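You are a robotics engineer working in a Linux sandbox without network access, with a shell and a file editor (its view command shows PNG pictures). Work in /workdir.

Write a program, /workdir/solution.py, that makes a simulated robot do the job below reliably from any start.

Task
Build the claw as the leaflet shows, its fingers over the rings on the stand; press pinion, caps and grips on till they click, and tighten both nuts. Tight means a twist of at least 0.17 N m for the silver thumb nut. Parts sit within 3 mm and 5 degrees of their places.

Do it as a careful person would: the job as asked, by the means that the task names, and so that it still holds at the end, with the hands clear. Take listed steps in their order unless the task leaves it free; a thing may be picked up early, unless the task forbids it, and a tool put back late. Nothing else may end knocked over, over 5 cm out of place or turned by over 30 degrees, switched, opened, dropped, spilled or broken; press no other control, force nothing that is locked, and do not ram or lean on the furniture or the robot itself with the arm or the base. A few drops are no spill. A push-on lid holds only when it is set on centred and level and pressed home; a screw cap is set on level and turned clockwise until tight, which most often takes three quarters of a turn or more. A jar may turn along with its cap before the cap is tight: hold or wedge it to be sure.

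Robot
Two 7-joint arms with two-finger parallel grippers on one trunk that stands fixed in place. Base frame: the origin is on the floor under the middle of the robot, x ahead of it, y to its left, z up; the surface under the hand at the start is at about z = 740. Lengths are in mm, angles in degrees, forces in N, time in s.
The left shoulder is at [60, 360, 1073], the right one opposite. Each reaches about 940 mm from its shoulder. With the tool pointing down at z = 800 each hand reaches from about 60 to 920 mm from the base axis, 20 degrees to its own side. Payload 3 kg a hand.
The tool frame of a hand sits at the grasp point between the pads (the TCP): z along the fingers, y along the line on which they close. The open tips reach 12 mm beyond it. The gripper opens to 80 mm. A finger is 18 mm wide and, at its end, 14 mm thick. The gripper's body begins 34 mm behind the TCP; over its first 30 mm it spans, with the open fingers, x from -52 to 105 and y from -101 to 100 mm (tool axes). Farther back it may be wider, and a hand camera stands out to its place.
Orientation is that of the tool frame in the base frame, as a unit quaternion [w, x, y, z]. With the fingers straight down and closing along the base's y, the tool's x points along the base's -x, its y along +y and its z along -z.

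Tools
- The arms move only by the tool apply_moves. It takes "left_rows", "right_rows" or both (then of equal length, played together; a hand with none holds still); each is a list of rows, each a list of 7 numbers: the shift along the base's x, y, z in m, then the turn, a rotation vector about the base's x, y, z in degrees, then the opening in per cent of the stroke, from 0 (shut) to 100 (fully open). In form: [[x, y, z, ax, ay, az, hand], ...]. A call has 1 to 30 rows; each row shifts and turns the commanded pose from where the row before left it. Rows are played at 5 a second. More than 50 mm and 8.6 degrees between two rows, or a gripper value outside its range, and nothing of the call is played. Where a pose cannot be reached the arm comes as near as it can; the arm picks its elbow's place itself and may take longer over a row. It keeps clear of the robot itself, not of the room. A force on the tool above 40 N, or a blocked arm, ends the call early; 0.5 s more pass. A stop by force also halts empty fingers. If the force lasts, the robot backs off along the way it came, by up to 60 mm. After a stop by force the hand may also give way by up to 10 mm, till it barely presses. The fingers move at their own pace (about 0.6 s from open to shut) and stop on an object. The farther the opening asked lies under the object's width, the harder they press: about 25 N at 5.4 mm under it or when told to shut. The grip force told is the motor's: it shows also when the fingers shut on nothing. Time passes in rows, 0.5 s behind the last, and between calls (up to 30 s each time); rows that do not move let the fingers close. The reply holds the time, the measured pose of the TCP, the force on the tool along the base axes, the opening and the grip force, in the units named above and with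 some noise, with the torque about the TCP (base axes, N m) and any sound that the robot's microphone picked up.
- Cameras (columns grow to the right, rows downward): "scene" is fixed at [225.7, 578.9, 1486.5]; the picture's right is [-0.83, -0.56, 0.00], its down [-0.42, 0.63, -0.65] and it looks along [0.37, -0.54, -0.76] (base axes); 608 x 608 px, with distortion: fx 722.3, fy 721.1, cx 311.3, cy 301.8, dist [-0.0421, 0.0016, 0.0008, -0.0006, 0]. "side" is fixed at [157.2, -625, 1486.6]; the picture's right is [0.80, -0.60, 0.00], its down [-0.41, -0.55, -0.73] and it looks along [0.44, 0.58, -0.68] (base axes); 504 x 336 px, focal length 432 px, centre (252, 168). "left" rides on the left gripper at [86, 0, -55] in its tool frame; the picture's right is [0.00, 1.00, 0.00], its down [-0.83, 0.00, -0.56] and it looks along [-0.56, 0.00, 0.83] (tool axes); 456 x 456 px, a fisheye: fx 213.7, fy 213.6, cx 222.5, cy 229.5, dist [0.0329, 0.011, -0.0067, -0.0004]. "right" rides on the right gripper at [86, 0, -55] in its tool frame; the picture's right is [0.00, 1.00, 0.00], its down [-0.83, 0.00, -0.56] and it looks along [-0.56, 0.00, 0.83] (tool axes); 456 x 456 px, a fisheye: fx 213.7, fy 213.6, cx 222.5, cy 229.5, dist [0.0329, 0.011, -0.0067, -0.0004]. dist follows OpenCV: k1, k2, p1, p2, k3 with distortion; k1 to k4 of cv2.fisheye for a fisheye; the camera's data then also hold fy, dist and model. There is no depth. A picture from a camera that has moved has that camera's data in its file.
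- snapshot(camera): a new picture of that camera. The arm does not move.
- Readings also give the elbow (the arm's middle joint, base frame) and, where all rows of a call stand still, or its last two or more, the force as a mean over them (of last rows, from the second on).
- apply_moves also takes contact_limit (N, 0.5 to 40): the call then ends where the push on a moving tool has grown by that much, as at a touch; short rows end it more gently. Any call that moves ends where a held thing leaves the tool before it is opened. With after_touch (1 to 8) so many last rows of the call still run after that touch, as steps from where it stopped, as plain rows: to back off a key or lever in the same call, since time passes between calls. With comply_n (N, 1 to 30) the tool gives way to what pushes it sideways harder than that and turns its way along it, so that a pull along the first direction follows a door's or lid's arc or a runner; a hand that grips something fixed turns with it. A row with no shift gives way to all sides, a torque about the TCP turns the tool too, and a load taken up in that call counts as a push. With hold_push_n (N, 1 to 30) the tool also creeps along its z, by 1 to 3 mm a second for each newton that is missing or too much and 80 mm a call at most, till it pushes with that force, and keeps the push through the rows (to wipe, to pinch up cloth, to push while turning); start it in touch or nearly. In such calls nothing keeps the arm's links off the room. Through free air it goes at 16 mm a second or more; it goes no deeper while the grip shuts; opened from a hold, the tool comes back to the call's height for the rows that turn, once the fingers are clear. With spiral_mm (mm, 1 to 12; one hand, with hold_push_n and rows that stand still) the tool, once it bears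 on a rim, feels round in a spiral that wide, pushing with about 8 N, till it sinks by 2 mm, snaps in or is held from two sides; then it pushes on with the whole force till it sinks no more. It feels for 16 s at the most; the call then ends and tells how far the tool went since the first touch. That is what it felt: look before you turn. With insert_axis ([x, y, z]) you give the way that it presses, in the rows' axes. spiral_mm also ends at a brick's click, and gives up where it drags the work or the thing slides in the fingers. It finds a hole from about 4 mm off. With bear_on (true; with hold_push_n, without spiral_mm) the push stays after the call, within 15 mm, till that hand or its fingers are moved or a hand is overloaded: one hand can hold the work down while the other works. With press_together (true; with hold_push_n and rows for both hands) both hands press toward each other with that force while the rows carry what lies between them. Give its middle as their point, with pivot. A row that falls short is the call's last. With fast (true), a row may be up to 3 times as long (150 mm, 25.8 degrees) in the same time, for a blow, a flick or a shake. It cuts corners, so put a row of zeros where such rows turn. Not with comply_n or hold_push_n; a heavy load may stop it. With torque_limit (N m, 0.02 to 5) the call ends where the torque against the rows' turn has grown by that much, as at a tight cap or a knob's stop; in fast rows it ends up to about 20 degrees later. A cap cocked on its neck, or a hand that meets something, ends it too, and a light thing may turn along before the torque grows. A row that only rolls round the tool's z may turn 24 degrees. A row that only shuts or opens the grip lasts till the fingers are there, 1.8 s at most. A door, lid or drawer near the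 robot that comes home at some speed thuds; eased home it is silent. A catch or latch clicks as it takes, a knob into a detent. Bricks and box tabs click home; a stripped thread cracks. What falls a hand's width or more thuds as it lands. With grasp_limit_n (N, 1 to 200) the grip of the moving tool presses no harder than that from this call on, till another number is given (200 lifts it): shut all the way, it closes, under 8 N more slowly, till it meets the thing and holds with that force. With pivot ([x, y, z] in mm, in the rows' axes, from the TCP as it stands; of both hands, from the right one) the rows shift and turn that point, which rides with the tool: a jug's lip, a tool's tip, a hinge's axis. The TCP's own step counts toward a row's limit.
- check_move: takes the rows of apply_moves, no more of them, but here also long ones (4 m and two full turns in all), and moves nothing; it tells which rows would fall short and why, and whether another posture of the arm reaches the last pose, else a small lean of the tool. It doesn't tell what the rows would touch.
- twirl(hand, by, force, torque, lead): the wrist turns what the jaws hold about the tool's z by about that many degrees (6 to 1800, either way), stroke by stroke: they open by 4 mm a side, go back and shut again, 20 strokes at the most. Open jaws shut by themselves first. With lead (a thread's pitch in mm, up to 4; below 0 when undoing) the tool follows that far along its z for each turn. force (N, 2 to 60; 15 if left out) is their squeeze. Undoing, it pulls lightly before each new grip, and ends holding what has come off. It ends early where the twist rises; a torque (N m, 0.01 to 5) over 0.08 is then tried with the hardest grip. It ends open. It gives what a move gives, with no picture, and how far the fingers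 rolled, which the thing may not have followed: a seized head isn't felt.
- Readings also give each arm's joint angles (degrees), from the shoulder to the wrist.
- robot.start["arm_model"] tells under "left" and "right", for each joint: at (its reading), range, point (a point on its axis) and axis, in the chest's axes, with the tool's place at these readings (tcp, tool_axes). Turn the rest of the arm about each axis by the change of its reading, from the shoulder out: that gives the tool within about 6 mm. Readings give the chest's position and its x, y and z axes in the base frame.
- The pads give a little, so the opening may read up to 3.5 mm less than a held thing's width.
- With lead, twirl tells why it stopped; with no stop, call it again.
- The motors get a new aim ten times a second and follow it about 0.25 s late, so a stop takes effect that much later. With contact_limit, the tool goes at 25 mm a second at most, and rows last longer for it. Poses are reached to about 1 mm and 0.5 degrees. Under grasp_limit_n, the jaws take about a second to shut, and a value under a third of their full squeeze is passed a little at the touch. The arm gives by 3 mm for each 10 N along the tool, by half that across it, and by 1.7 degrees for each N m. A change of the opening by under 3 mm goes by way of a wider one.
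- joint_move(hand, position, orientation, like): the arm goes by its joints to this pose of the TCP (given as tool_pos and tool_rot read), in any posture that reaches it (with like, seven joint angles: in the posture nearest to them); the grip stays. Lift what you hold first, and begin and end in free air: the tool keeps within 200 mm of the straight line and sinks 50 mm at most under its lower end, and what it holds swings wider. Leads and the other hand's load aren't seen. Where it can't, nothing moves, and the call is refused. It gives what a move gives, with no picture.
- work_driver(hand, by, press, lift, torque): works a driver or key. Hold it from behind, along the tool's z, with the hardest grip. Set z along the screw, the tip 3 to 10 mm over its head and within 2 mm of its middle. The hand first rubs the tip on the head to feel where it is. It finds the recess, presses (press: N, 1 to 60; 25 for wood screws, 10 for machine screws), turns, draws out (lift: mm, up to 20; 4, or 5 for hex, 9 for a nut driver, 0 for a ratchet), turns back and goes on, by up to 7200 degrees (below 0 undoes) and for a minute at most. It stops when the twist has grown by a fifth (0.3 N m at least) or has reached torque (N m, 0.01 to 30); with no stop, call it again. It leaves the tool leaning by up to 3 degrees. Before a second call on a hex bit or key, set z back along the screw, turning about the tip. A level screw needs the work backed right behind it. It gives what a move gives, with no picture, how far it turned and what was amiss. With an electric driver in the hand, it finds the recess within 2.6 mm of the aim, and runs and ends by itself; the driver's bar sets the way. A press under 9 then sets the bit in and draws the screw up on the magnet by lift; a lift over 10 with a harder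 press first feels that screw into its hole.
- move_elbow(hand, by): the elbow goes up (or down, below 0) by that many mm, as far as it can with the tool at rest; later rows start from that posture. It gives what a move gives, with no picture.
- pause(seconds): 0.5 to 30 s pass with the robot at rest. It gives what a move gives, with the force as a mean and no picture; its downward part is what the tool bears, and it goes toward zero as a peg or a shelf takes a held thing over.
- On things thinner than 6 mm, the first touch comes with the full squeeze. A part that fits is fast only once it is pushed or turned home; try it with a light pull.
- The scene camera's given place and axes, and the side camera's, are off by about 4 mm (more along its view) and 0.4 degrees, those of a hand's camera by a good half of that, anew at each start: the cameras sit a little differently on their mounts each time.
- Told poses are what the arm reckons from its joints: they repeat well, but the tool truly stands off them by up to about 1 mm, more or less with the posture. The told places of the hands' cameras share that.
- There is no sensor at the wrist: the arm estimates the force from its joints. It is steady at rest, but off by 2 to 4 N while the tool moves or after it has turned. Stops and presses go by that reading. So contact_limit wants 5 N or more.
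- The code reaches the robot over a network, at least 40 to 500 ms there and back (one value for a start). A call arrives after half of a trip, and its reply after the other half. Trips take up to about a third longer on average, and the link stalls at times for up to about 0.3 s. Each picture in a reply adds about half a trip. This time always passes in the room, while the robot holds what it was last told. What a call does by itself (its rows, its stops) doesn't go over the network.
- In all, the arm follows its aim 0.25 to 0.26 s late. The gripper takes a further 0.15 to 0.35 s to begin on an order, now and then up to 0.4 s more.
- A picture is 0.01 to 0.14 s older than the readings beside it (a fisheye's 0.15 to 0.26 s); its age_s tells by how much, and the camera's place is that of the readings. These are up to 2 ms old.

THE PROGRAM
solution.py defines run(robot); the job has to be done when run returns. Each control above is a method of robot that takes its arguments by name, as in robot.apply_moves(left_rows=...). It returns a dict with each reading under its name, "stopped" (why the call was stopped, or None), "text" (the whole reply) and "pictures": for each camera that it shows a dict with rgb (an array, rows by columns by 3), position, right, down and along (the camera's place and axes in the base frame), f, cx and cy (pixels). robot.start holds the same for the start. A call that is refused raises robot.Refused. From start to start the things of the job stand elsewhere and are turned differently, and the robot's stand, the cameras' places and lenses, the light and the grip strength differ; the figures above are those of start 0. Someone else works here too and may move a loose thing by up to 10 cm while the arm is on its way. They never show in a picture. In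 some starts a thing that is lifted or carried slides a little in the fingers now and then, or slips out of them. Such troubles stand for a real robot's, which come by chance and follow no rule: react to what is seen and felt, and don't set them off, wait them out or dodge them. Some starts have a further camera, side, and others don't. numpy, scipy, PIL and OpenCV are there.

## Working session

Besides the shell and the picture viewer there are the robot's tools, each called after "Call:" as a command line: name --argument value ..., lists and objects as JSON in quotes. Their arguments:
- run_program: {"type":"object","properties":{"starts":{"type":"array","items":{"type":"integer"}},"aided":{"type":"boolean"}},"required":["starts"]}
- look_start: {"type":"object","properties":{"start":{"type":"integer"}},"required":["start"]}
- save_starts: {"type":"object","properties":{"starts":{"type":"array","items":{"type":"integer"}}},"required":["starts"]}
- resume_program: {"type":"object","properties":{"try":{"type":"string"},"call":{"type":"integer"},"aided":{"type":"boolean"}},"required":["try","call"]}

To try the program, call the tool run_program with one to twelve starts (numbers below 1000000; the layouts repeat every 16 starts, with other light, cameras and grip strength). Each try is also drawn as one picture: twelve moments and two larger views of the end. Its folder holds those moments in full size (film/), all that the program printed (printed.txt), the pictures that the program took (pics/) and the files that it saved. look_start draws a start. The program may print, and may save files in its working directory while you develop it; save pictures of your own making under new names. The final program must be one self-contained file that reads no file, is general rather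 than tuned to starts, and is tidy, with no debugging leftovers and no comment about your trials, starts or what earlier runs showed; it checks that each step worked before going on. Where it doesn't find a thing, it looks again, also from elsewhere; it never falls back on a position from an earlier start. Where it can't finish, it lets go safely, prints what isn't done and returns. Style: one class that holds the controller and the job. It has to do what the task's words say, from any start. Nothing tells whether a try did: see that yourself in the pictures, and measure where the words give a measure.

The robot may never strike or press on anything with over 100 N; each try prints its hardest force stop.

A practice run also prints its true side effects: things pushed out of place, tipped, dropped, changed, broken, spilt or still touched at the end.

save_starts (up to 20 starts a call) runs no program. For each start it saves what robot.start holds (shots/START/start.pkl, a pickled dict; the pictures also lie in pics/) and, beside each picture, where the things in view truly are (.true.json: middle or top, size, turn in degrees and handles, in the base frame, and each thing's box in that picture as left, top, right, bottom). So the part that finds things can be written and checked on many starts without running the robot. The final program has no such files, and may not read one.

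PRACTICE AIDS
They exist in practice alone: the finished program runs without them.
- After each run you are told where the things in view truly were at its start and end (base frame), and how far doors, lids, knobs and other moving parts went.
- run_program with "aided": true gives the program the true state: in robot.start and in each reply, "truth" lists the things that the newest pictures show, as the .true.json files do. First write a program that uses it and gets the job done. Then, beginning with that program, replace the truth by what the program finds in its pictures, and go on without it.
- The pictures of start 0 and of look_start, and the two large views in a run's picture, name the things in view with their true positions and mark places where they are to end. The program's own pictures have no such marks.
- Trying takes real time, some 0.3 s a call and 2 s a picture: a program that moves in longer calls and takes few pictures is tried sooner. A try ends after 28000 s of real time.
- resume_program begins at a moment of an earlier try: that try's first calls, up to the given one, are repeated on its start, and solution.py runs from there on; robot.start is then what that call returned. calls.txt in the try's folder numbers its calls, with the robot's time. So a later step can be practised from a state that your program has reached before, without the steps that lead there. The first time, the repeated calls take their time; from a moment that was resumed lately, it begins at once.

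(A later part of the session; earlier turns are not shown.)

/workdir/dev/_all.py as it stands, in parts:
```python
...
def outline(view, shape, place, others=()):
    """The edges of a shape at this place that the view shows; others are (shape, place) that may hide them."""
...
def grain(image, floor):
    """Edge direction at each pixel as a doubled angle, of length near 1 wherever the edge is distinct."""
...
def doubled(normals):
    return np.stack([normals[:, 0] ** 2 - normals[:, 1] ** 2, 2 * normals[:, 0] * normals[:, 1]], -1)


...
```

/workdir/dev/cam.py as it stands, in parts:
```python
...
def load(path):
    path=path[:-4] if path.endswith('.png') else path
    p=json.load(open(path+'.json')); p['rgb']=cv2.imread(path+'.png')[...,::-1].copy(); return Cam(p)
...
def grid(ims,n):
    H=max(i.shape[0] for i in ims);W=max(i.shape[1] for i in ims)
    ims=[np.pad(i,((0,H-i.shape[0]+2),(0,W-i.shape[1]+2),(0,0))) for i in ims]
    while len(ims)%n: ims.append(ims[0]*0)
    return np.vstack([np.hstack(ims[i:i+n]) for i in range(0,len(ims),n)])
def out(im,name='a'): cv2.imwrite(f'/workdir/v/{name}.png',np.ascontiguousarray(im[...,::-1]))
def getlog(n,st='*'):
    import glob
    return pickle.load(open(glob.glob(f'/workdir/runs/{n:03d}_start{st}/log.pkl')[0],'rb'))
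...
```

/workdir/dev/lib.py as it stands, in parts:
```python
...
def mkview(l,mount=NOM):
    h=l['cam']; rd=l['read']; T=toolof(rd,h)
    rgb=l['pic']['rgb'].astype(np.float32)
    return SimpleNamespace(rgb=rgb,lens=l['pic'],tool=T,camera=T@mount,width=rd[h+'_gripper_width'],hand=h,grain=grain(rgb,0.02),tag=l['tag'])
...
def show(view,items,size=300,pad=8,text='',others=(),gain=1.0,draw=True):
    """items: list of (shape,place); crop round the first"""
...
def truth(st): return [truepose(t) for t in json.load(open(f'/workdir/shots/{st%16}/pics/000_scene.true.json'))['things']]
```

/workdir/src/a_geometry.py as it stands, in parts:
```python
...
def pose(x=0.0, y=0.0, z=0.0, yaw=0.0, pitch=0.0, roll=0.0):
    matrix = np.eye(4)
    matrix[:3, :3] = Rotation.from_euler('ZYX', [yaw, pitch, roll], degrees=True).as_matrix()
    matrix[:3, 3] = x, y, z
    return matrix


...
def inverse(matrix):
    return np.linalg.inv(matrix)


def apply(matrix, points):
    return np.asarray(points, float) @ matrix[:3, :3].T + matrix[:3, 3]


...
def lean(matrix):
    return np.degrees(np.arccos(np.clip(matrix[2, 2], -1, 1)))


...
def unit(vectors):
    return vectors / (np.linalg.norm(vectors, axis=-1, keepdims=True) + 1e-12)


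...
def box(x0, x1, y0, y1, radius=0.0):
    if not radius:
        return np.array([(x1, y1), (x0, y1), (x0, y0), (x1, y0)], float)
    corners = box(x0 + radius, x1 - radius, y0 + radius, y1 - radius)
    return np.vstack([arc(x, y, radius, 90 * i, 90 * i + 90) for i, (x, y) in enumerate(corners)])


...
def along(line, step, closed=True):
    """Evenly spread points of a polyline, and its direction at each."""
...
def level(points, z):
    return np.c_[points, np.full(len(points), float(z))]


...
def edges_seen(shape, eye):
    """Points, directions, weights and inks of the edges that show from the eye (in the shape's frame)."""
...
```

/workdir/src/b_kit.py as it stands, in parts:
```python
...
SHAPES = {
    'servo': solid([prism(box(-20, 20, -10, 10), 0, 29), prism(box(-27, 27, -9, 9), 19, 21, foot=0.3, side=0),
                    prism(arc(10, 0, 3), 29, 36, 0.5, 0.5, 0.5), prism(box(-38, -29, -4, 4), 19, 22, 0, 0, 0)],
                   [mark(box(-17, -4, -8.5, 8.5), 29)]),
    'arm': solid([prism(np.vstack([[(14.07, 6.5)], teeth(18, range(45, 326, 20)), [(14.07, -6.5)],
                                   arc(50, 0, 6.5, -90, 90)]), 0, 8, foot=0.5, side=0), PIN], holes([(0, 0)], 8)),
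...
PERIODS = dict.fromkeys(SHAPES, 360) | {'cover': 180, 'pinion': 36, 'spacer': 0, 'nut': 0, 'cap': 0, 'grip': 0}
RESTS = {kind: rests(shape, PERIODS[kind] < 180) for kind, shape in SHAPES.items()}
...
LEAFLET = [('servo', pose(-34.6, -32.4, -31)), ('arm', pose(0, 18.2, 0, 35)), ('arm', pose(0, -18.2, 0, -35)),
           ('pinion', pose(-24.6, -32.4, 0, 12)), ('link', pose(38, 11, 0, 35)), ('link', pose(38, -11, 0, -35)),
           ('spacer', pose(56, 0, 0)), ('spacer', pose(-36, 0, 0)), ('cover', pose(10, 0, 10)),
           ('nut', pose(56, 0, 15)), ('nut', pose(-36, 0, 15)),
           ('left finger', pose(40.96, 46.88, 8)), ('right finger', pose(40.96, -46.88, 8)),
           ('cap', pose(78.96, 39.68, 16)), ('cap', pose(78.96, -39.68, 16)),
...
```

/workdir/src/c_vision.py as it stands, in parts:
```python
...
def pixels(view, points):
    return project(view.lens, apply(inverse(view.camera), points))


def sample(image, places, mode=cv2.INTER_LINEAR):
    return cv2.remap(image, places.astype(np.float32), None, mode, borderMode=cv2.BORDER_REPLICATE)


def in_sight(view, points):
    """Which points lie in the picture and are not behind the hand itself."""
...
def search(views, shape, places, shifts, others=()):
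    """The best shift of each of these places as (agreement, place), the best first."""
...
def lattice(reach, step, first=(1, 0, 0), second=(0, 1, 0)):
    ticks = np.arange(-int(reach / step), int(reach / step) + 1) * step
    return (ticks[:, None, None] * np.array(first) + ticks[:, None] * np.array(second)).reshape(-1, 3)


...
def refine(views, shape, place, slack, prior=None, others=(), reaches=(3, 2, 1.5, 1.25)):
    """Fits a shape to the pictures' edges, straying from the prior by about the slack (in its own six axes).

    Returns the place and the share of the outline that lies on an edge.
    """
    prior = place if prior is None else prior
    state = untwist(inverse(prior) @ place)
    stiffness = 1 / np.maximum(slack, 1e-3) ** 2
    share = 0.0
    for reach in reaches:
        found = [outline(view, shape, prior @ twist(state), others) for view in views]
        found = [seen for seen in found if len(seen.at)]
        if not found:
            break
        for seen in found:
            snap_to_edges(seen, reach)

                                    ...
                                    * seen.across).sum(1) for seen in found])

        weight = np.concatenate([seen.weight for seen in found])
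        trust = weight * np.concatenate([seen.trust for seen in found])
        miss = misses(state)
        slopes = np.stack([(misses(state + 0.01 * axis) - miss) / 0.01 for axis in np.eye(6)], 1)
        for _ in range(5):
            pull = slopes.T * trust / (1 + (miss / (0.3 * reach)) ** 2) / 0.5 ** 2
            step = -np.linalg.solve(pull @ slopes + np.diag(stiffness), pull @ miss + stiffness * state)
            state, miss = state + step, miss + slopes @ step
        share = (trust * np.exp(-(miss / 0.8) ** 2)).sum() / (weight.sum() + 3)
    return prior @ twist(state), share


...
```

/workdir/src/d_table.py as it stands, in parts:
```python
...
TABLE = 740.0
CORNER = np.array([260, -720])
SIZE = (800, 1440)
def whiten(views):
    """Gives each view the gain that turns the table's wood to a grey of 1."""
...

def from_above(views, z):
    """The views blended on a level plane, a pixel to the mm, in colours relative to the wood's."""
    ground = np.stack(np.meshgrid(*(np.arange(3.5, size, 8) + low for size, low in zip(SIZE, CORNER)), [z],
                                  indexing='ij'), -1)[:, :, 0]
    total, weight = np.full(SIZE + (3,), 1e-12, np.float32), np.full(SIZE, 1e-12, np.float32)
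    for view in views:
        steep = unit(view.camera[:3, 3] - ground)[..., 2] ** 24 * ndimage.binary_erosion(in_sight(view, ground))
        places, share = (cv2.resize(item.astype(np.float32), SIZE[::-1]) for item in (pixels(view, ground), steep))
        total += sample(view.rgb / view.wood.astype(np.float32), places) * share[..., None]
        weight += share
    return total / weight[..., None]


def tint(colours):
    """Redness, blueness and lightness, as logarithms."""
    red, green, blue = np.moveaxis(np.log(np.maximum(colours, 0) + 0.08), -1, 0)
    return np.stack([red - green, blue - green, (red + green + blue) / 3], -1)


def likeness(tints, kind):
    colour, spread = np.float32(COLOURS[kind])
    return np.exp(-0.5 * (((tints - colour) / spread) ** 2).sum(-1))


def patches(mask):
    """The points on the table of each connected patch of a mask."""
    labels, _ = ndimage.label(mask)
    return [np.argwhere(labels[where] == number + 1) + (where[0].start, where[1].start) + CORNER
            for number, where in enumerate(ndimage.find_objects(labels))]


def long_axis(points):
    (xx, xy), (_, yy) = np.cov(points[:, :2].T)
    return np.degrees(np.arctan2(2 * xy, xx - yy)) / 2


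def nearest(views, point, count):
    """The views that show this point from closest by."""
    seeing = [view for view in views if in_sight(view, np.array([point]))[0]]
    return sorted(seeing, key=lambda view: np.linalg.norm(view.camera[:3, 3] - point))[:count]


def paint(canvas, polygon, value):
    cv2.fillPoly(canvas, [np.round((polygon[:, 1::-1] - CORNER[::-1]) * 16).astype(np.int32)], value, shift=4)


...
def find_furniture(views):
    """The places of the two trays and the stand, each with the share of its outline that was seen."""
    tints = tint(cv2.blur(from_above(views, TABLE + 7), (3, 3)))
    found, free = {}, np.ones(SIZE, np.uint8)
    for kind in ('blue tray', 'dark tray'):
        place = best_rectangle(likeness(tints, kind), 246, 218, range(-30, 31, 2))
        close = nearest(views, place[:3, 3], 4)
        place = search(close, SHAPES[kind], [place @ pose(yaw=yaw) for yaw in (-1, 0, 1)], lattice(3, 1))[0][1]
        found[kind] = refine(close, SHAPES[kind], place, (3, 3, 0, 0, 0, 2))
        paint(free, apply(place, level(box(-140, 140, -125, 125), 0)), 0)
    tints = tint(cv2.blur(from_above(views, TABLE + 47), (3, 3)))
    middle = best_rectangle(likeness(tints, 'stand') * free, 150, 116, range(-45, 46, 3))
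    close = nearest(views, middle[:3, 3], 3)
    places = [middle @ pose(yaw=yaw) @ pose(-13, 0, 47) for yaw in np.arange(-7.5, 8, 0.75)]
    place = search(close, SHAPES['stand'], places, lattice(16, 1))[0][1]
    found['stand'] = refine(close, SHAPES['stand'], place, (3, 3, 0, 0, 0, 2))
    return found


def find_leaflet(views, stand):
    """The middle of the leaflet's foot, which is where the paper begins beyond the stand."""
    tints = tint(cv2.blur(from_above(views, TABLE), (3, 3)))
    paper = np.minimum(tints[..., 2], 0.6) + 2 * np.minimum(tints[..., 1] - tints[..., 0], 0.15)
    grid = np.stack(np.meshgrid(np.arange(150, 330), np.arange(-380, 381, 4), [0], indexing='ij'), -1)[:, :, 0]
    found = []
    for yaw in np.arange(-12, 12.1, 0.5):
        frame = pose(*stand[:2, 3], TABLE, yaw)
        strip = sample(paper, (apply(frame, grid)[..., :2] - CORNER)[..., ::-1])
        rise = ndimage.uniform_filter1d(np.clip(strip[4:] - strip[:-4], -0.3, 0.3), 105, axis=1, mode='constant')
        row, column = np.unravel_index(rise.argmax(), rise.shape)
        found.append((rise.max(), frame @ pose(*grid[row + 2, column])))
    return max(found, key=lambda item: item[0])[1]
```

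View /workdir/v/a.png

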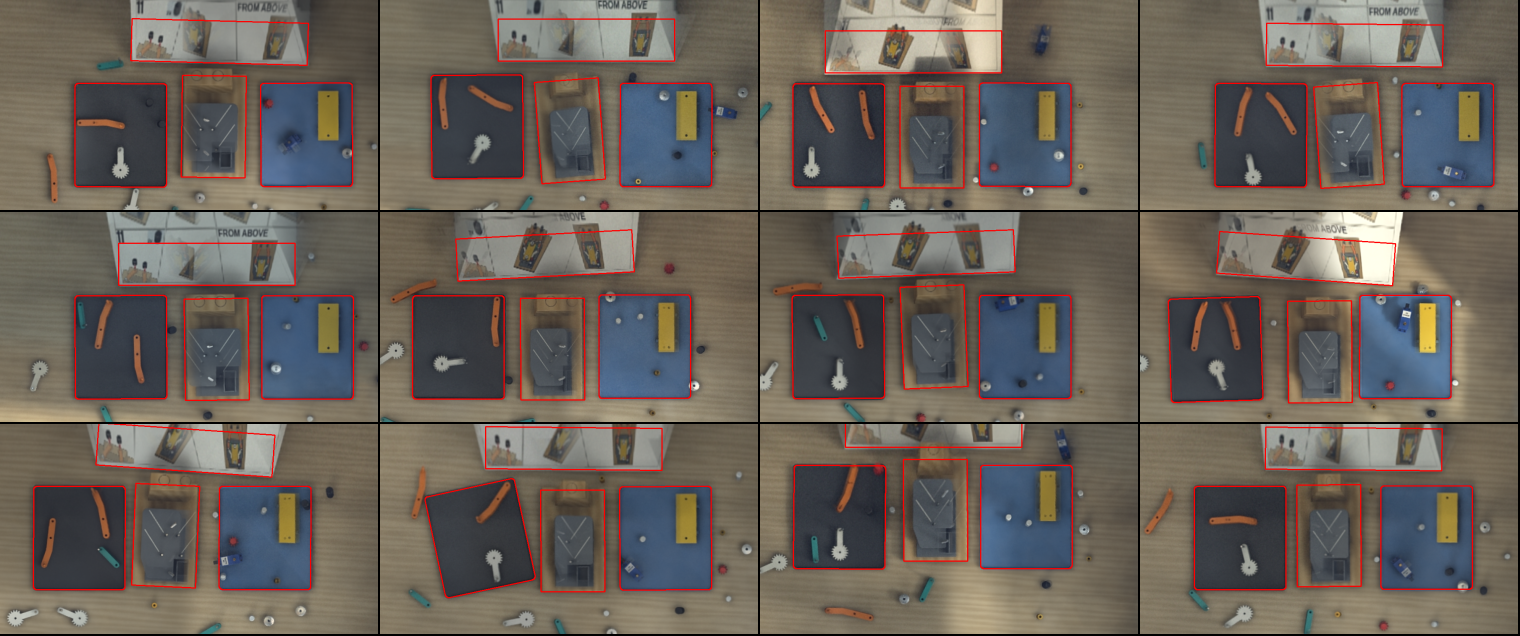

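```bash
cd /workdir && sed -i 's/246, 218, range(-30, 31, 2))/246, 218, range(-90, 90, 3))/' src/d_table.py && cat >> src/d_table.py <<'E'
def cells_of(points):
    return tuple(np.moveaxis(np.clip(points[..., :2] - CORNER + 0.5, 0, np.array(SIZE) - 1).astype(int), -1, 0))


def heap(relief, shape, place, prisms=None):
    """Raises a map of heights to the top of a shape."""
    for body in shape.prisms if prisms is None else prisms:
        skip = max(int(0.5 / shape.cell), 1)
        face = np.argwhere(body.depth[::skip, ::skip] > 0.4) * skip * shape.cell + body.corner
        wall = along(body.outline, 0.7)[0]
        points = [level(face, body.high)]
        if lean(place) > 2:
            points += [level(face, body.low)] + [level(wall, z) for z in np.arange(body.low, body.high, 0.7)]
        points = apply(place, np.vstack(points))
        np.maximum.at(relief, cells_of(points), points[:, 2].astype(np.float32))


def ground_relief(trays):
    """The heights of the table and its trays."""
    relief = np.full(SIZE, TABLE, np.float32)
    for kind, place in trays.items():
        paint(relief, apply(place, level(SHAPES[kind].prisms[0].outline, 0)), TABLE + 8)
        paint(relief, apply(place, level(box(-118.5, 118.5, -104.5, 104.5, 4), 0)), TABLE + 4)
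        for rib in SHAPES[kind].prisms[1:]:
            paint(relief, apply(place, level(rib.outline, 0)), TABLE + rib.high)
    return relief


def laid(relief, kind, place):
    """The place let down, without tipping, to the height on which most of the part's underside would lie."""
    points = apply(place, SHAPES[kind].points)
    low = points[:, 2].min()
    under = relief[cells_of(points[points[:, 2] < low + 1.5])]
    return pose(z=np.percentile(under, 97 if kind == 'cover' else 50, method='nearest') - low) @ place


def slack_of(kind, place, shift, height, turn, tip=0.0):
    """The stiffness, in a part's own axes, of a fit that may stray so far along the ground, off it, round and over."""
    axes = np.kron(np.eye(2), place[:3, :3])
    stiffness = axes.T @ np.diag(1 / np.maximum([shift, shift, height, tip, tip, turn], 1e-3) ** 2) @ axes
    stiffness[5, 5] += 1e6 * (PERIODS[kind] == 0)
    return stiffness


def colour_match(views, kind, place):
    """How much of the part's silhouette has the part's colour, from 0 to 1."""
    body = SHAPES[kind].prisms[0]
    inner = np.argwhere(body.depth[::6, ::6] > 2) * 6 * SHAPES[kind].cell + body.corner
    points = apply(place, level(inner, body.high - 2))
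    likes = [likeness(tint(sample(view.rgb, pixels(view, points)[None])[0] / view.wood), kind)[in_sight(view, points)]
             for view in views]
    return np.mean(np.concatenate(likes + [[0]]) > 0.08)


def sightings(top, kind, allowed):
    """Patches of about the part's colour and size that stand out from what is round them, the plainest first."""
    body = SHAPES[kind].prisms[0]
    area = (body.depth > 0).sum() * SHAPES[kind].cell ** 2
    tints = tint(cv2.GaussianBlur(top, (0, 0), 1.5))
    coarse = np.clip(tints[::2, ::2] * 120 + 128, 0, 255).astype(np.uint8)
    around = cv2.medianBlur(coarse, 2 * int(body.depth.max() + 6) + 1)
    contrast = np.linalg.norm(tints - (cv2.resize(around, SIZE[::-1]) - np.float32(127.5)) / 120, axis=2)
    weight = likeness(tints, kind) * np.minimum(contrast / 0.15, 1) * (contrast > 0.055) * allowed
    mask = cv2.morphologyEx(np.uint8(weight > 0.2), cv2.MORPH_CLOSE, np.ones((3, 3)))
    mask = cv2.morphologyEx(mask, cv2.MORPH_OPEN, cv2.getStructuringElement(cv2.MORPH_ELLIPSE, (7, 7)))
    found = [(weight[cells_of(patch)].mean() * min(len(patch) / area, 1, 1.6 * area / len(patch)) ** 0.7, patch)
             for patch in patches(mask) if 0.3 * area < len(patch) < 2 * area + 3000]
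    return [patch for _, patch in sorted(found, key=lambda item: -item[0])]


def fit_patch(views, relief, kind, patch, poses):
    """The place, in one of these resting poses, that suits a patch best, and its score from 0 to 1."""
    shape, middle = SHAPES[kind], patch.mean(0)
    close = nearest(views, np.r_[middle, relief[cells_of(middle)] + 8], 4)
    close = [view for view in close if view.hand == close[0].hand][:3]
    found = []
    for rest in poses:
        flat = apply(rest, shape.points)
        period = PERIODS[kind] if abs(rest[2, 2]) > 0.99 else 360
        yaws = np.arange(0, max(period, 1), 7.5)
        if PERIODS[kind] >= 180:
            spread = 40 if kind == 'servo' else 10
            yaws = long_axis(patch) - long_axis(flat) + np.add.outer([0, 180], np.linspace(-spread, spread, spread // 4 + 7))
        places = [laid(relief, kind, pose(*middle, 0, yaw) @ rest) for yaw in yaws.ravel()]
        for _, place in search(close[:2], shape, places, lattice(12 if kind == 'servo' else 8, 1))[:2]:
            place = laid(relief, kind, place)
            place, share = refine(close, shape, place, slack_of(kind, place, 3, 0, 5))
            found.append((share * colour_match(close, kind, place) ** 0.5, place))
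    return max(found, key=lambda item: item[0])


E
python - <<'E'
s=open('/workdir/src/c_vision.py').read()
s=s.replace("    stiffness = 1 / np.maximum(slack, 1e-3) ** 2\n","    stiffness = slack if np.ndim(slack) == 2 else np.diag(1 / np.maximum(slack, 1e-3) ** 2)\n")
s=s.replace("pull @ slopes + np.diag(stiffness), pull @ miss + stiffness * state","pull @ slopes + stiffness, pull @ miss + stiffness @ state")
open('/workdir/src/c_vision.py','w').write(s)
E
cd dev; cat > q.py <<'E'
from lib import *
M6=pickle.load(open('mm6.pkl','rb')); ims=[]
from collections import Counter
N=Counter(k for k,_ in LEAFLET)
FF=pickle.load(open('ff.pkl','rb')) if os.path.exists('ff.pkl') else {}
RES={}
for st in range(12):
    V=[mkview(l,M6[st,l['cam']]) for l in getlog(6,st)]; whiten(V)
    if st not in FF: F=find_furniture(V); FF[st]=F,find_leaflet(V,F['stand'][0]); pickle.dump(FF,open('ff.pkl','wb'))
    F,Lf=FF[st]; S=F['stand'][0]; t=time.time()
    relief=ground_relief({k:F[k][0] for k in F if k!='stand'})
    ok=np.ones(SIZE,np.uint8); paint(ok,apply(S,level(SHAPES['stand'].prisms[1].outline,0)),0); paint(ok,apply(Lf,level(box(0,400,-215,215),0)),0)
    top=from_above(V,752)
    for k in N:
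        R=sorted([fit_patch(V,relief,k,p,RESTS[k][:1])+(i,) for i,p in enumerate(sightings(top,k,ok)[:N[k]+4])],key=lambda r:-r[0])
        err=[min(np.linalg.norm((P-r[1])[:3,3]) for r in R[:N[k]]) if R else 999 for kk,P in truth(st) if kk==k]
        RES.setdefault(k,[]).append((R[N[k]-1][0] if len(R)>=N[k] else 0,R[N[k]][0] if len(R)>N[k] else 0,max(err),max(r[2] for r in R[:N[k]])+1-N[k] if R else 9))
    print(st,round(time.time()-t,1),end='; ')
print()
for k in RES:
    A=np.array(RES[k]).T; print(k,'\n  worst true',A[0],'\n  best false',A[1],'\n  err',A[2].round(1),'rank',A[3].astype(int))
E
python q.py
```

```text
0 11.4; 1 11.6; 2 10.5; 3 13.3; 4 11.3; 5 9.3; 6 11.8; 7 4.7; 8 9.3; 9 10.6; 10 14.5; 11 11.2; 
servo 
  worst true [0.3  0.36 0.04 0.16 0.4  0.43 0.32 0.26 0.36 0.32 0.39 0.26] 
  best false [0.16 0.12 0.   0.14 0.1  0.   0.15 0.   0.16 0.   0.13 0.  ] 
  err [ 0.3  0.7 14.  10.7  2.1  1.3  1.1  0.3  0.4  1.   2.9  1.1] rank [0 0 0 0 0 0 0 0 0 0 0 0]
arm 
  worst true [0.51 0.42 0.5  0.38 0.46 0.44 0.33 0.47 0.43 0.44 0.35 0.46] 
  best false [0.18 0.19 0.14 0.12 0.14 0.14 0.14 0.04 0.17 0.27 0.22 0.17] 
  err [0.7 0.7 0.8 0.9 1.7 1.1 2.2 1.3 0.8 1.1 1.  1.1] rank [0 1 0 0 1 0 0 0 0 0 0 0]
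pinion 
  worst true [0.22 0.32 0.21 0.23 0.18 0.27 0.24 0.25 0.22 0.21 0.17 0.22] 
  best false [0. 0. 0. 0. 0. 0. 0. 0. 0. 0. 0. 0.] 
  err [0.5 1.  1.  1.4 1.3 0.5 0.1 0.7 1.3 1.  2.7 0.9] rank [0 0 0 0 0 0 0 0 0 0 0 0]
link 
  worst true [0.56 0.5  0.46 0.39 0.5  0.58 0.41 0.63 0.55 0.52 0.44 0.44] 
  best false [0.   0.   0.   0.   0.05 0.   0.   0.   0.   0.   0.   0.  ] 
  err [2.1 1.  1.7 2.5 1.9 0.9 2.4 1.7 1.  1.3 1.1 0.3] rank [0 0 0 0 0 0 0 0 0 0 0 0]
spacer 
  worst true [0.4  0.44 0.5  0.17 0.17 0.6  0.25 0.49 0.5  0.4  0.5  0.37] 
  best false [0.11 0.21 0.25 0.17 0.16 0.17 0.13 0.   0.15 0.19 0.19 0.18] 
  err [  0.8   1.2   0.8 213.8  65.8   1.3   3.3   0.8   0.8   3.1   1.7   1.8] rank [0 0 0 1 0 0 0 0 0 0 0 0]
cover 
  worst true [0.69 0.53 0.53 0.77 0.64 0.56 0.63 0.54 0.55 0.62 0.68 0.66] 
  best false [0. 0. 0. 0. 0. 0. 0. 0. 0. 0. 0. 0.] 
  err [0.6 0.7 1.1 1.4 1.2 1.8 0.4 0.4 1.1 1.5 2.3 1.8] rank [0 0 0 0 0 0 0 0 0 0 0 0]
nut 
  worst true [0.19 0.15 0.41 0.49 0.12 0.17 0.11 0.17 0.45 0.39 0.21 0.17] 
  best false [0.14 0.11 0.13 0.12 0.12 0.14 0.11 0.13 0.12 0.16 0.19 0.14] 
  err [364.2   0.8   1.    1.5 187.8   3.4 103.6   1.1   1.    1.7   1.9   1.2] rank [4 3 0 1 1 4 1 1 4 0 0 4]
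left finger 
  worst true [0.72 0.56 0.68 0.47 0.47 0.6  0.49 0.68 0.59 0.5  0.54 0.51] 
  best false [0.38 0.37 0.38 0.4  0.4  0.34 0.37 0.4  0.39 0.39 0.36 0.39] 
  err [1.2 0.6 1.  0.7 1.9 1.6 1.9 1.1 0.7 1.8 2.3 1.8] rank [0 1 0 0 0 1 1 1 1 0 0 0]
right finger 
  worst true [0.48 0.62 0.64 0.64 0.58 0.44 0.52 0.69 0.6  0.54 0.55 0.55] 
  best false [0.39 0.37 0.4  0.32 0.32 0.44 0.38 0.41 0.39 0.35 0.41 0.35] 
  err [0.9 0.7 0.2 1.8 6.  2.  0.7 0.4 1.3 1.5 0.3 2.4] rank [1 0 1 1 1 0 0 0 0 1 1 1]
cap 
  worst true [0.2  0.38 0.44 0.44 0.29 0.45 0.17 0.45 0.25 0.35 0.46 0.39] 
  best false [0.19 0.27 0.25 0.27 0.18 0.27 0.16 0.35 0.21 0.33 0.25 0.25] 
  err [59.5  1.7  0.7  2.4  2.4  1.2  1.   1.1 91.4  2.3  2.6  1.2] rank [2 2 0 2 3 1 0 3 2 1 4 1]
grip 
  worst true [0.15 0.18 0.56 0.68 0.65 0.51 0.4  0.16 0.44 0.59 0.14 0.59] 
  best false [0.11 0.14 0.12 0.27 0.21 0.18 0.12 0.15 0.16 0.09 0.13 0.17] 
  err [  0.4 212.2   0.4   1.5   1.1   1.4   0.8   1.    0.6   0.5  94.3   0.7] rank [1 2 0 0 1 3 2 4 3 0 0 0]
```

```bash
cd /workdir/dev; cp q.py t2.py; cat > q.py <<'E'
from lib import *
M6=pickle.load(open('mm6.pkl','rb')); ims=[]
FF=pickle.load(open('ff.pkl','rb'))
for st,ks in {0:['nut','cap'],1:['grip'],2:['servo'],3:['servo','spacer'],4:['spacer','nut','right finger'],6:['nut'],8:['cap'],10:['grip']}.items():
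    V=[mkview(l,M6[st,l['cam']]) for l in getlog(6,st)]; whiten(V)
    F,Lf=FF[st]; S=F['stand'][0]
    relief=ground_relief({k:F[k][0] for k in F if k!='stand'})
    ok=np.ones(SIZE,np.uint8); paint(ok,apply(S,level(SHAPES['stand'].prisms[1].outline,0)),0); paint(ok,apply(Lf,level(box(0,400,-215,215),0)),0)
    top=from_above(V,752)
    for k in ks:
        PP=sightings(top,k,ok); R=[fit_patch(V,relief,k,p,RESTS[k][:1]) for p in PP[:8]]
        for kk,P in truth(st):
            if kk!=k or any(np.linalg.norm((P-r[1])[:3,3])<4 and r[0]>0.25 for r in R): continue
            im=np.clip(top*(150,140,120),0,255).astype(np.uint8); m=np.zeros(SIZE,np.uint8)
            for p in PP: m[cells_of(p)]=1
            im[(cv2.dilate(m,None)-m)>0]=(255,0,0)
            c=apply(P,SHAPES[k].centre); i,j=cells_of(c); r=60 if 'fin' in k else 40
            ims.append(cv2.resize(im[i-r:i+r,j-r:j+r],(230,230),interpolation=cv2.INTER_NEAREST))
            W=nearest(V,c,3); Q=search(W[:1],SHAPES[k],[P],lattice(3,0.5))[0][1]; Q,q=refine(W[:1],SHAPES[k],Q,(3,3,0,0,0,2))
            rank=[n for n,p in enumerate(PP) if np.linalg.norm(p-c[:2],axis=1).min()<5]
            ims.append(show(W[0],[(SHAPES[k],Q)],230,15,f'{st} {k} {q:.2f} c{colour_match(W[:1],k,Q):.2f} r{rank}',gain=1.3))
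out(grid(ims,6))
E
python q.py
```

```text
(no output)
```

View /workdir/v/a.png

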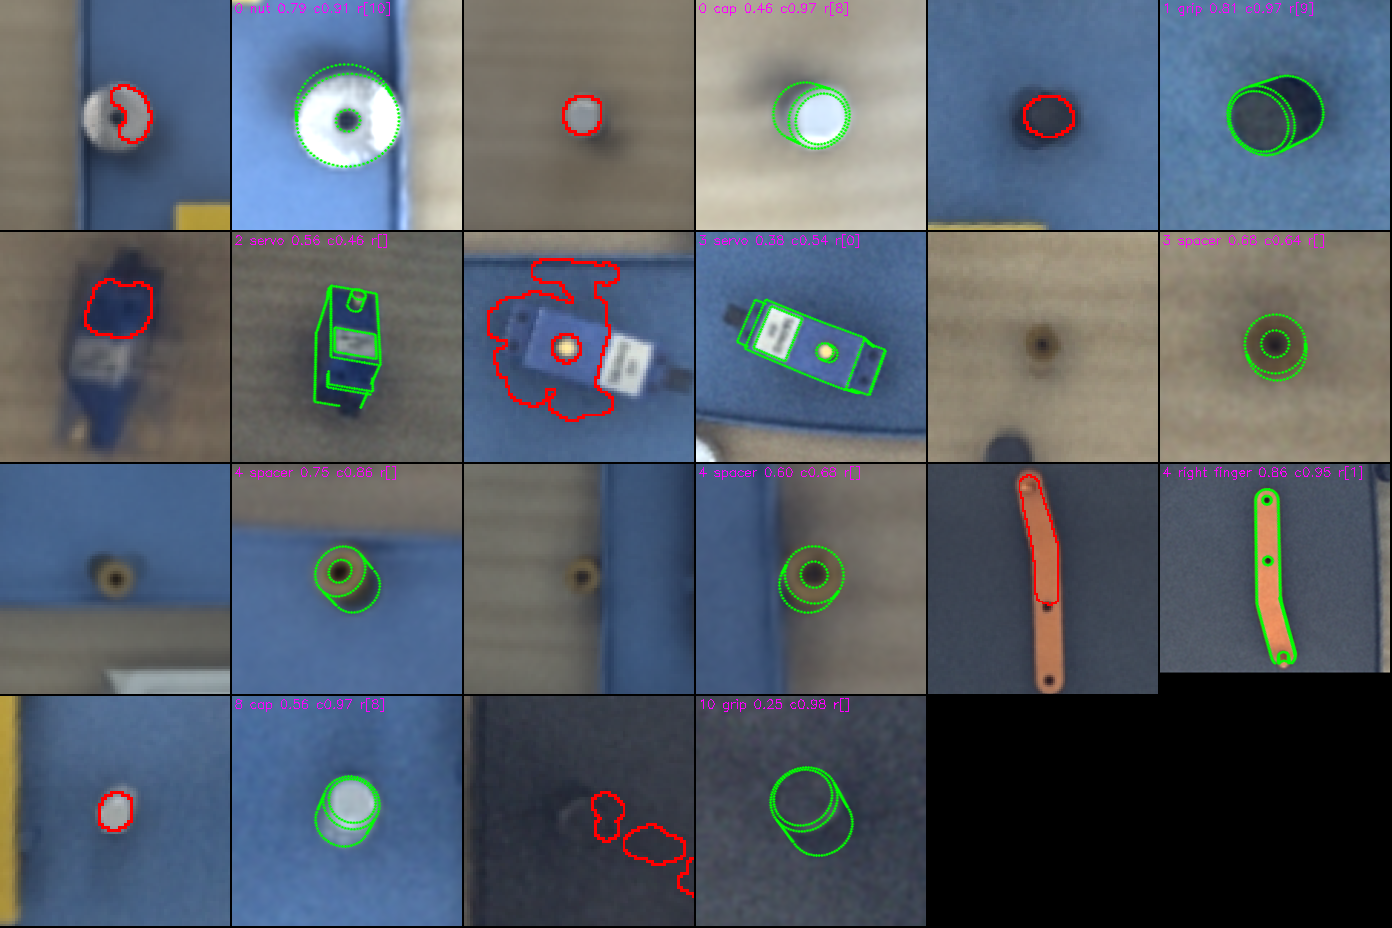

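```bash
cd /workdir && python - <<'E'
s=open('src/d_table.py').read()
a=s.index('def from_above'); b=s.index('def tint(')
s=s[:a]+'''def from_above(views, heights):
    """The views blended on a surface, a pixel to the mm: its tints, and the grain of its edges."""
    ground = level(np.mgrid[3.5:SIZE[0]:8, 3.5:SIZE[1]:8].reshape(2, -1).T + CORNER, np.min(heights))
    ground = ground.reshape(SIZE[0] // 8, -1, 3)
    above = np.broadcast_to(np.float32(heights - np.min(heights)), SIZE)
    total = np.full(SIZE + (6,), 1e-12, np.float32) * np.float32((1, 1, 1, 0, 0, 1))
    for view in views:
        steep = unit(view.camera[:3, 3] - ground)[..., 2]
        steep *= (steep > 0.55) & ndimage.binary_erosion(in_sight(view, ground))
        for rows, columns in ndimage.find_objects(np.uint8(steep > 0)):
            fine = np.s_[8 * rows.start:8 * rows.stop, 8 * columns.start:8 * columns.stop]
            low, high = (pixels(view, ground[rows, columns] + (0, 0, z)) for z in (0, 1))
            places, slopes, share = (cv2.resize(np.float32(item), None, fx=8, fy=8)
                                     for item in (low, high - low, steep[rows, columns] ** 14))
            image = sample(view.rgb, places + slopes * above[fine][..., None])
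            layers = [image / np.float32(view.wood), grain(image, 0.02), np.ones_like(share)]
            total[fine] += np.dstack(layers) * share[..., None]
    total /= total[..., 5:]
    return SimpleNamespace(tints=tint(cv2.blur(total[..., :3], (3, 3))), grain=total[..., 3:5] * np.float32((-1, 1)))


'''+s[b:]
s=s.replace("tint(cv2.blur(from_above(views, TABLE + 7), (3, 3)))","from_above(views, TABLE + 7).tints").replace("tint(cv2.blur(from_above(views, TABLE + 47), (3, 3)))","from_above(views, TABLE + 47).tints").replace("tint(cv2.blur(from_above(views, TABLE), (3, 3)))","from_above(views, TABLE).tints")
a=s.index('def patches'); b=s.index('def nearest'); s=s[:a]+s[b:]
a=s.index('def sightings')
s=s[:a]+'''def sightings(layer, kind, rest, allowed, count):
    """Places where the table, seen from above, shows the part's colour and its outline in this resting pose."""
    points, tangents, _, _ = edges_seen(SHAPES[kind], apply(inverse(rest), (0, 0, 1e4)))
    points, tangents = apply(rest, points), tangents @ rest[:3, :3].T
    height = 2 * round(np.percentile(points[:, 2], 60) / 2)
    some = np.flatnonzero(np.abs(points[:, 2] - height) < 5)
    some = some[::len(some) // 70 + 1]
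    top = layer(height)
    colour = likeness(top.tints, kind) ** 0.5
    gate = cv2.blur(colour, (11, 11)) * allowed
    radius = np.linalg.norm(points[:, :2], axis=1).max()
    yaws = np.arange(0, max(PERIODS[kind] if abs(rest[2, 2]) > 0.99 else 360, 1), min(130 / radius, 9))
    middles = np.argwhere(gate > 0.25)
    middles = middles[np.argsort(-gate[tuple(middles.T)])[:500000 // len(yaws)]]
    middles = np.clip(middles, 70, np.array(SIZE) - 71) @ (SIZE[1], 1)
    best, turn = np.zeros(len(middles)), np.zeros(len(middles))
    grains = top.grain.view(np.complex64).ravel()
    for yaw in yaws:
        offsets = np.round(apply(pose(yaw=yaw), points[some])[:, :2]).astype(int) @ (SIZE[1], 1)
        wanted = doubled(apply(pose(yaw=yaw + 90), tangents[some])) @ (1, -1j)
        scores = (grains[middles[:, None] + offsets] @ np.complex64(wanted / np.abs(wanted).sum())).real
        turn[scores > best] = yaw
        best = np.maximum(best, scores)
    best *= np.minimum(gate.ravel()[middles] / 0.5, 1)
    middles = np.stack(np.unravel_index(middles, SIZE), -1) + CORNER
    places = []
    while len(places) < count and best.max(initial=0) > 0.04:
        places.append(pose(*middles[best.argmax()], 0, turn[best.argmax()]) @ rest)
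        best[np.linalg.norm(middles - middles[best.argmax()], axis=1) < max(10, 0.5 * radius)] = 0
    return places


def fit_sighting(views, relief, kind, place):
    """The part's exact place near a sighting, either way round, and its score from 0 to 1."""
    shape, place = SHAPES[kind], laid(relief, kind, place)
    close = nearest(views, apply(place, shape.centre), 4)
    close = [view for view in close if view.hand == close[0].hand][:3]
    middle = pose(*apply(place, shape.prisms[0].outline.max(0).tolist() + [0]) / 2
                  + apply(place, shape.prisms[0].outline.min(0).tolist() + [shape.prisms[0].high]) / 2)
    found = []
    for yaw in (0, 180) if PERIODS[kind] == 360 or abs(place[2, 2]) < 0.9 else (0,):
        turned = middle @ pose(yaw=yaw) @ inverse(middle) @ place
        turned = search(close, shape, [turned], lattice(2, 0.5))[0][1]
        turned, share = refine(close, shape, turned, slack_of(kind, turned, 3, 0, 5))
        found.append((share * colour_match(close, kind, turned) ** 0.5, turned))
    return max(found, key=lambda item: item[0])


'''
open('src/d_table.py','w').write(s)
s=open('dev/t2.py').read()
s=s.replace("top=from_above(V,752)","import functools; layer=functools.cache(lambda h: from_above(V,np.minimum(relief,744)+h))")
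s=s.replace("fit_patch(V,relief,k,p,RESTS[k][:1])+(i,) for i,p in enumerate(sightings(top,k,ok)[:N[k]+4])","fit_sighting(V,relief,k,p)+(i,) for i,p in enumerate(sightings(layer,k,RESTS[k][0],ok,N[k]+3))")
open('dev/t2.py','w').write(s)
E
cd dev; python t2.py
```

```text
0 18.8; 1 18.4; 2 16.8; 3 16.3; 4 14.7; 5 17.2; 6 20.1; 7 20.4; 8 19.0; 9 19.1; 10 17.8; 11 18.2; 
servo 
  worst true [0.3  0.36 0.36 0.28 0.4  0.43 0.33 0.35 0.36 0.32 0.39 0.26] 
  best false [0.2  0.19 0.2  0.21 0.21 0.24 0.21 0.25 0.25 0.25 0.23 0.19] 
  err [0.2 0.7 1.1 1.1 2.1 1.3 1.1 1.4 0.3 1.  2.9 1.1] rank [0 0 0 0 0 0 0 0 0 0 0 0]
arm 
  worst true [0.51 0.42 0.5  0.38 0.17 0.44 0.33 0.47 0.43 0.44 0.35 0.46] 
  best false [0.25 0.18 0.25 0.15 0.13 0.23 0.2  0.22 0.19 0.26 0.24 0.21] 
  err [  0.7   0.7   0.8   0.9 230.5   1.1   2.2   1.3   0.8   1.1   1.    1.1] rank [0 0 0 0 1 0 0 0 0 0 0 0]
pinion 
  worst true [0.09 0.17 0.06 0.23 0.12 0.08 0.07 0.25 0.12 0.11 0.09 0.05] 
  best false [0.07 0.07 0.03 0.07 0.04 0.08 0.06 0.06 0.09 0.09 0.08 0.04] 
  err [ 5.8  4.3 10.2  1.6  6.8 13.4 13.3  0.7  7.3  5.8 12.9 12.8] rank [0 0 1 0 0 2 1 0 1 1 3 1]
link 
  worst true [0.56 0.5  0.53 0.39 0.5  0.58 0.41 0.63 0.55 0.52 0.44 0.44] 
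  best false [0.43 0.31 0.3  0.27 0.31 0.41 0.29 0.39 0.4  0.4  0.35 0.29] 
  err [2.1 1.  1.6 2.4 1.9 0.9 2.6 1.7 1.  1.3 1.1 0.3] rank [0 0 0 0 0 0 0 0 0 0 0 0]
spacer 
  worst true [0.4  0.44 0.5  0.41 0.22 0.6  0.29 0.48 0.5  0.4  0.5  0.36] 
  best false [0.16 0.21 0.22 0.22 0.19 0.23 0.13 0.17 0.19 0.19 0.18 0.18] 
  err [  0.8   1.2   0.7   1.9 147.8   1.3   0.8   0.8   0.8   3.1   1.7   1.8] rank [0 0 0 0 3 0 0 0 0 0 0 0]
cover 
  worst true [0.69 0.53 0.53 0.77 0.64 0.56 0.63 0.54 0.55 0.62 0.68 0.66] 
  best false [0.34 0.24 0.22 0.39 0.33 0.22 0.24 0.21 0.24 0.28 0.29 0.32] 
  err [0.6 0.7 1.1 1.4 1.2 1.8 0.4 0.4 1.1 1.5 2.3 1.8] rank [0 0 0 0 0 0 0 0 0 0 0 0]
nut 
  worst true [0.4  0.39 0.41 0.49 0.41 0.52 0.4  0.26 0.45 0.39 0.45 0.45] 
  best false [0.15 0.25 0.14 0.17 0.16 0.14 0.12 0.11 0.16 0.34 0.1  0.12] 
  err [0.8 0.8 0.9 1.5 1.  3.5 1.1 1.1 1.  1.7 1.9 1.2] rank [0 0 0 0 0 0 0 1 0 0 0 0]
left finger 
  worst true [0.72 0.56 0.68 0.47 0.47 0.6  0.49 0.68 0.59 0.51 0.63 0.51] 
  best false [0.37 0.37 0.38 0.4  0.43 0.35 0.37 0.39 0.39 0.39 0.36 0.39] 
  err [1.2 0.6 1.  0.7 1.9 1.6 1.9 1.1 0.7 1.8 2.  1.8] rank [0 0 0 0 0 0 1 0 0 0 0 0]
right finger 
  worst true [0.48 0.62 0.64 0.64 0.73 0.44 0.52 0.69 0.6  0.54 0.55 0.55] 
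  best false [0.39 0.37 0.4  0.32 0.34 0.43 0.38 0.41 0.38 0.35 0.42 0.35] 
  err [  0.8   0.7   0.2   1.8   1.3 155.6   0.7   0.4   1.3   1.5   0.3   2.4] rank [1 0 0 0 0 1 0 0 0 0 0 1]
cap 
  worst true [0.41 0.44 0.44 0.44 0.34 0.45 0.39 0.45 0.45 0.35 0.46 0.39] 
  best false [0.31 0.38 0.35 0.27 0.28 0.45 0.31 0.36 0.36 0.33 0.29 0.33] 
  err [0.8 1.8 0.7 2.4 2.4 1.2 1.  1.1 1.7 2.3 2.6 1.2] rank [0 0 0 0 0 2 0 0 0 0 0 0]
grip 
  worst true [0.39 0.5  0.56 0.68 0.65 0.51 0.4  0.59 0.45 0.59 0.27 0.59] 
  best false [0.22 0.27 0.22 0.27 0.26 0.29 0.21 0.19 0.26 0.27 0.2  0.27] 
  err [0.4 0.9 0.4 1.5 1.1 1.4 0.8 1.  0.6 0.5 0.7 0.7] rank [0 0 0 0 0 0 0 0 2 0 3 0]
```

```bash
cd /workdir/dev; cat > q.py <<'E'
from lib import *
import functools
M6=pickle.load(open('mm6.pkl','rb')); ims=[]
FF=pickle.load(open('ff.pkl','rb'))
for st,ks in {4:['spacer','arm'],5:['right finger','pinion']}.items():
    V=[mkview(l,M6[st,l['cam']]) for l in getlog(6,st)]; whiten(V)
    F,Lf=FF[st]; S=F['stand'][0]
    relief=ground_relief({k:F[k][0] for k in F if k!='stand'})
    top=from_above(V,np.minimum(relief,744)+8)
    for k in ks:
        for kk,P in truth(st):
            if kk!=k: continue
            c=apply(P,SHAPES[k].centre); i,j=cells_of(c); r=60 if k in('arm','right finger') else 25
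            w=np.s_[i-r:i+r,j-r:j+r]; g=cv2.blur(likeness(top.tints,k)**0.5,(11,11)); print(st,k,g[i,j],top.tints[i+4,j])
            im=np.dstack([top.grain[w]*120+128,g[w]*255]).clip(0,255).astype(np.uint8)
            ims.append(cv2.resize(im,(230,230),interpolation=cv2.INTER_NEAREST))
MM=pickle.load(open('mm.pkl','rb'))
for st in (12,5):
    L=getlog(4,st); V=[mkview(l,MM[st,l['cam']]) for l in L if l['tag']=='red pinion']; k='pinion'; P=dict(truth(st))[k]
    s,Q=search(V,SHAPES[k],[P@pose(yaw=a) for a in range(0,36,3)],lattice(3,0.5))[0]
    for v in V[:3:st//12+0 or 2]:
        Q2,q=refine([v],SHAPES[k],Q,np.array([3,3,0,0,0,3.])); ims+=[show(v,[(SHAPES[k],Q2)],230,text=f'{k} {q:.2f}',gain=1.5,draw=d) for d in(0,1)]
out(grid(ims,6))
E
python q.py
```

```text
4 spacer 0.28800607 [-0.02  0.04 -0.33]
4 spacer 0.3983675 [ 0.02 -0.02 -0.45]
4 arm 0.86368024 [-0.09  0.09  0.33]
4 arm 0.750034 [-0.08  0.13  0.74]
5 right finger 0.97417575 [ 0.42 -0.3  -0.15]
5 pinion 0.7710704 [ 0.74  0.23 -0.4 ]
```

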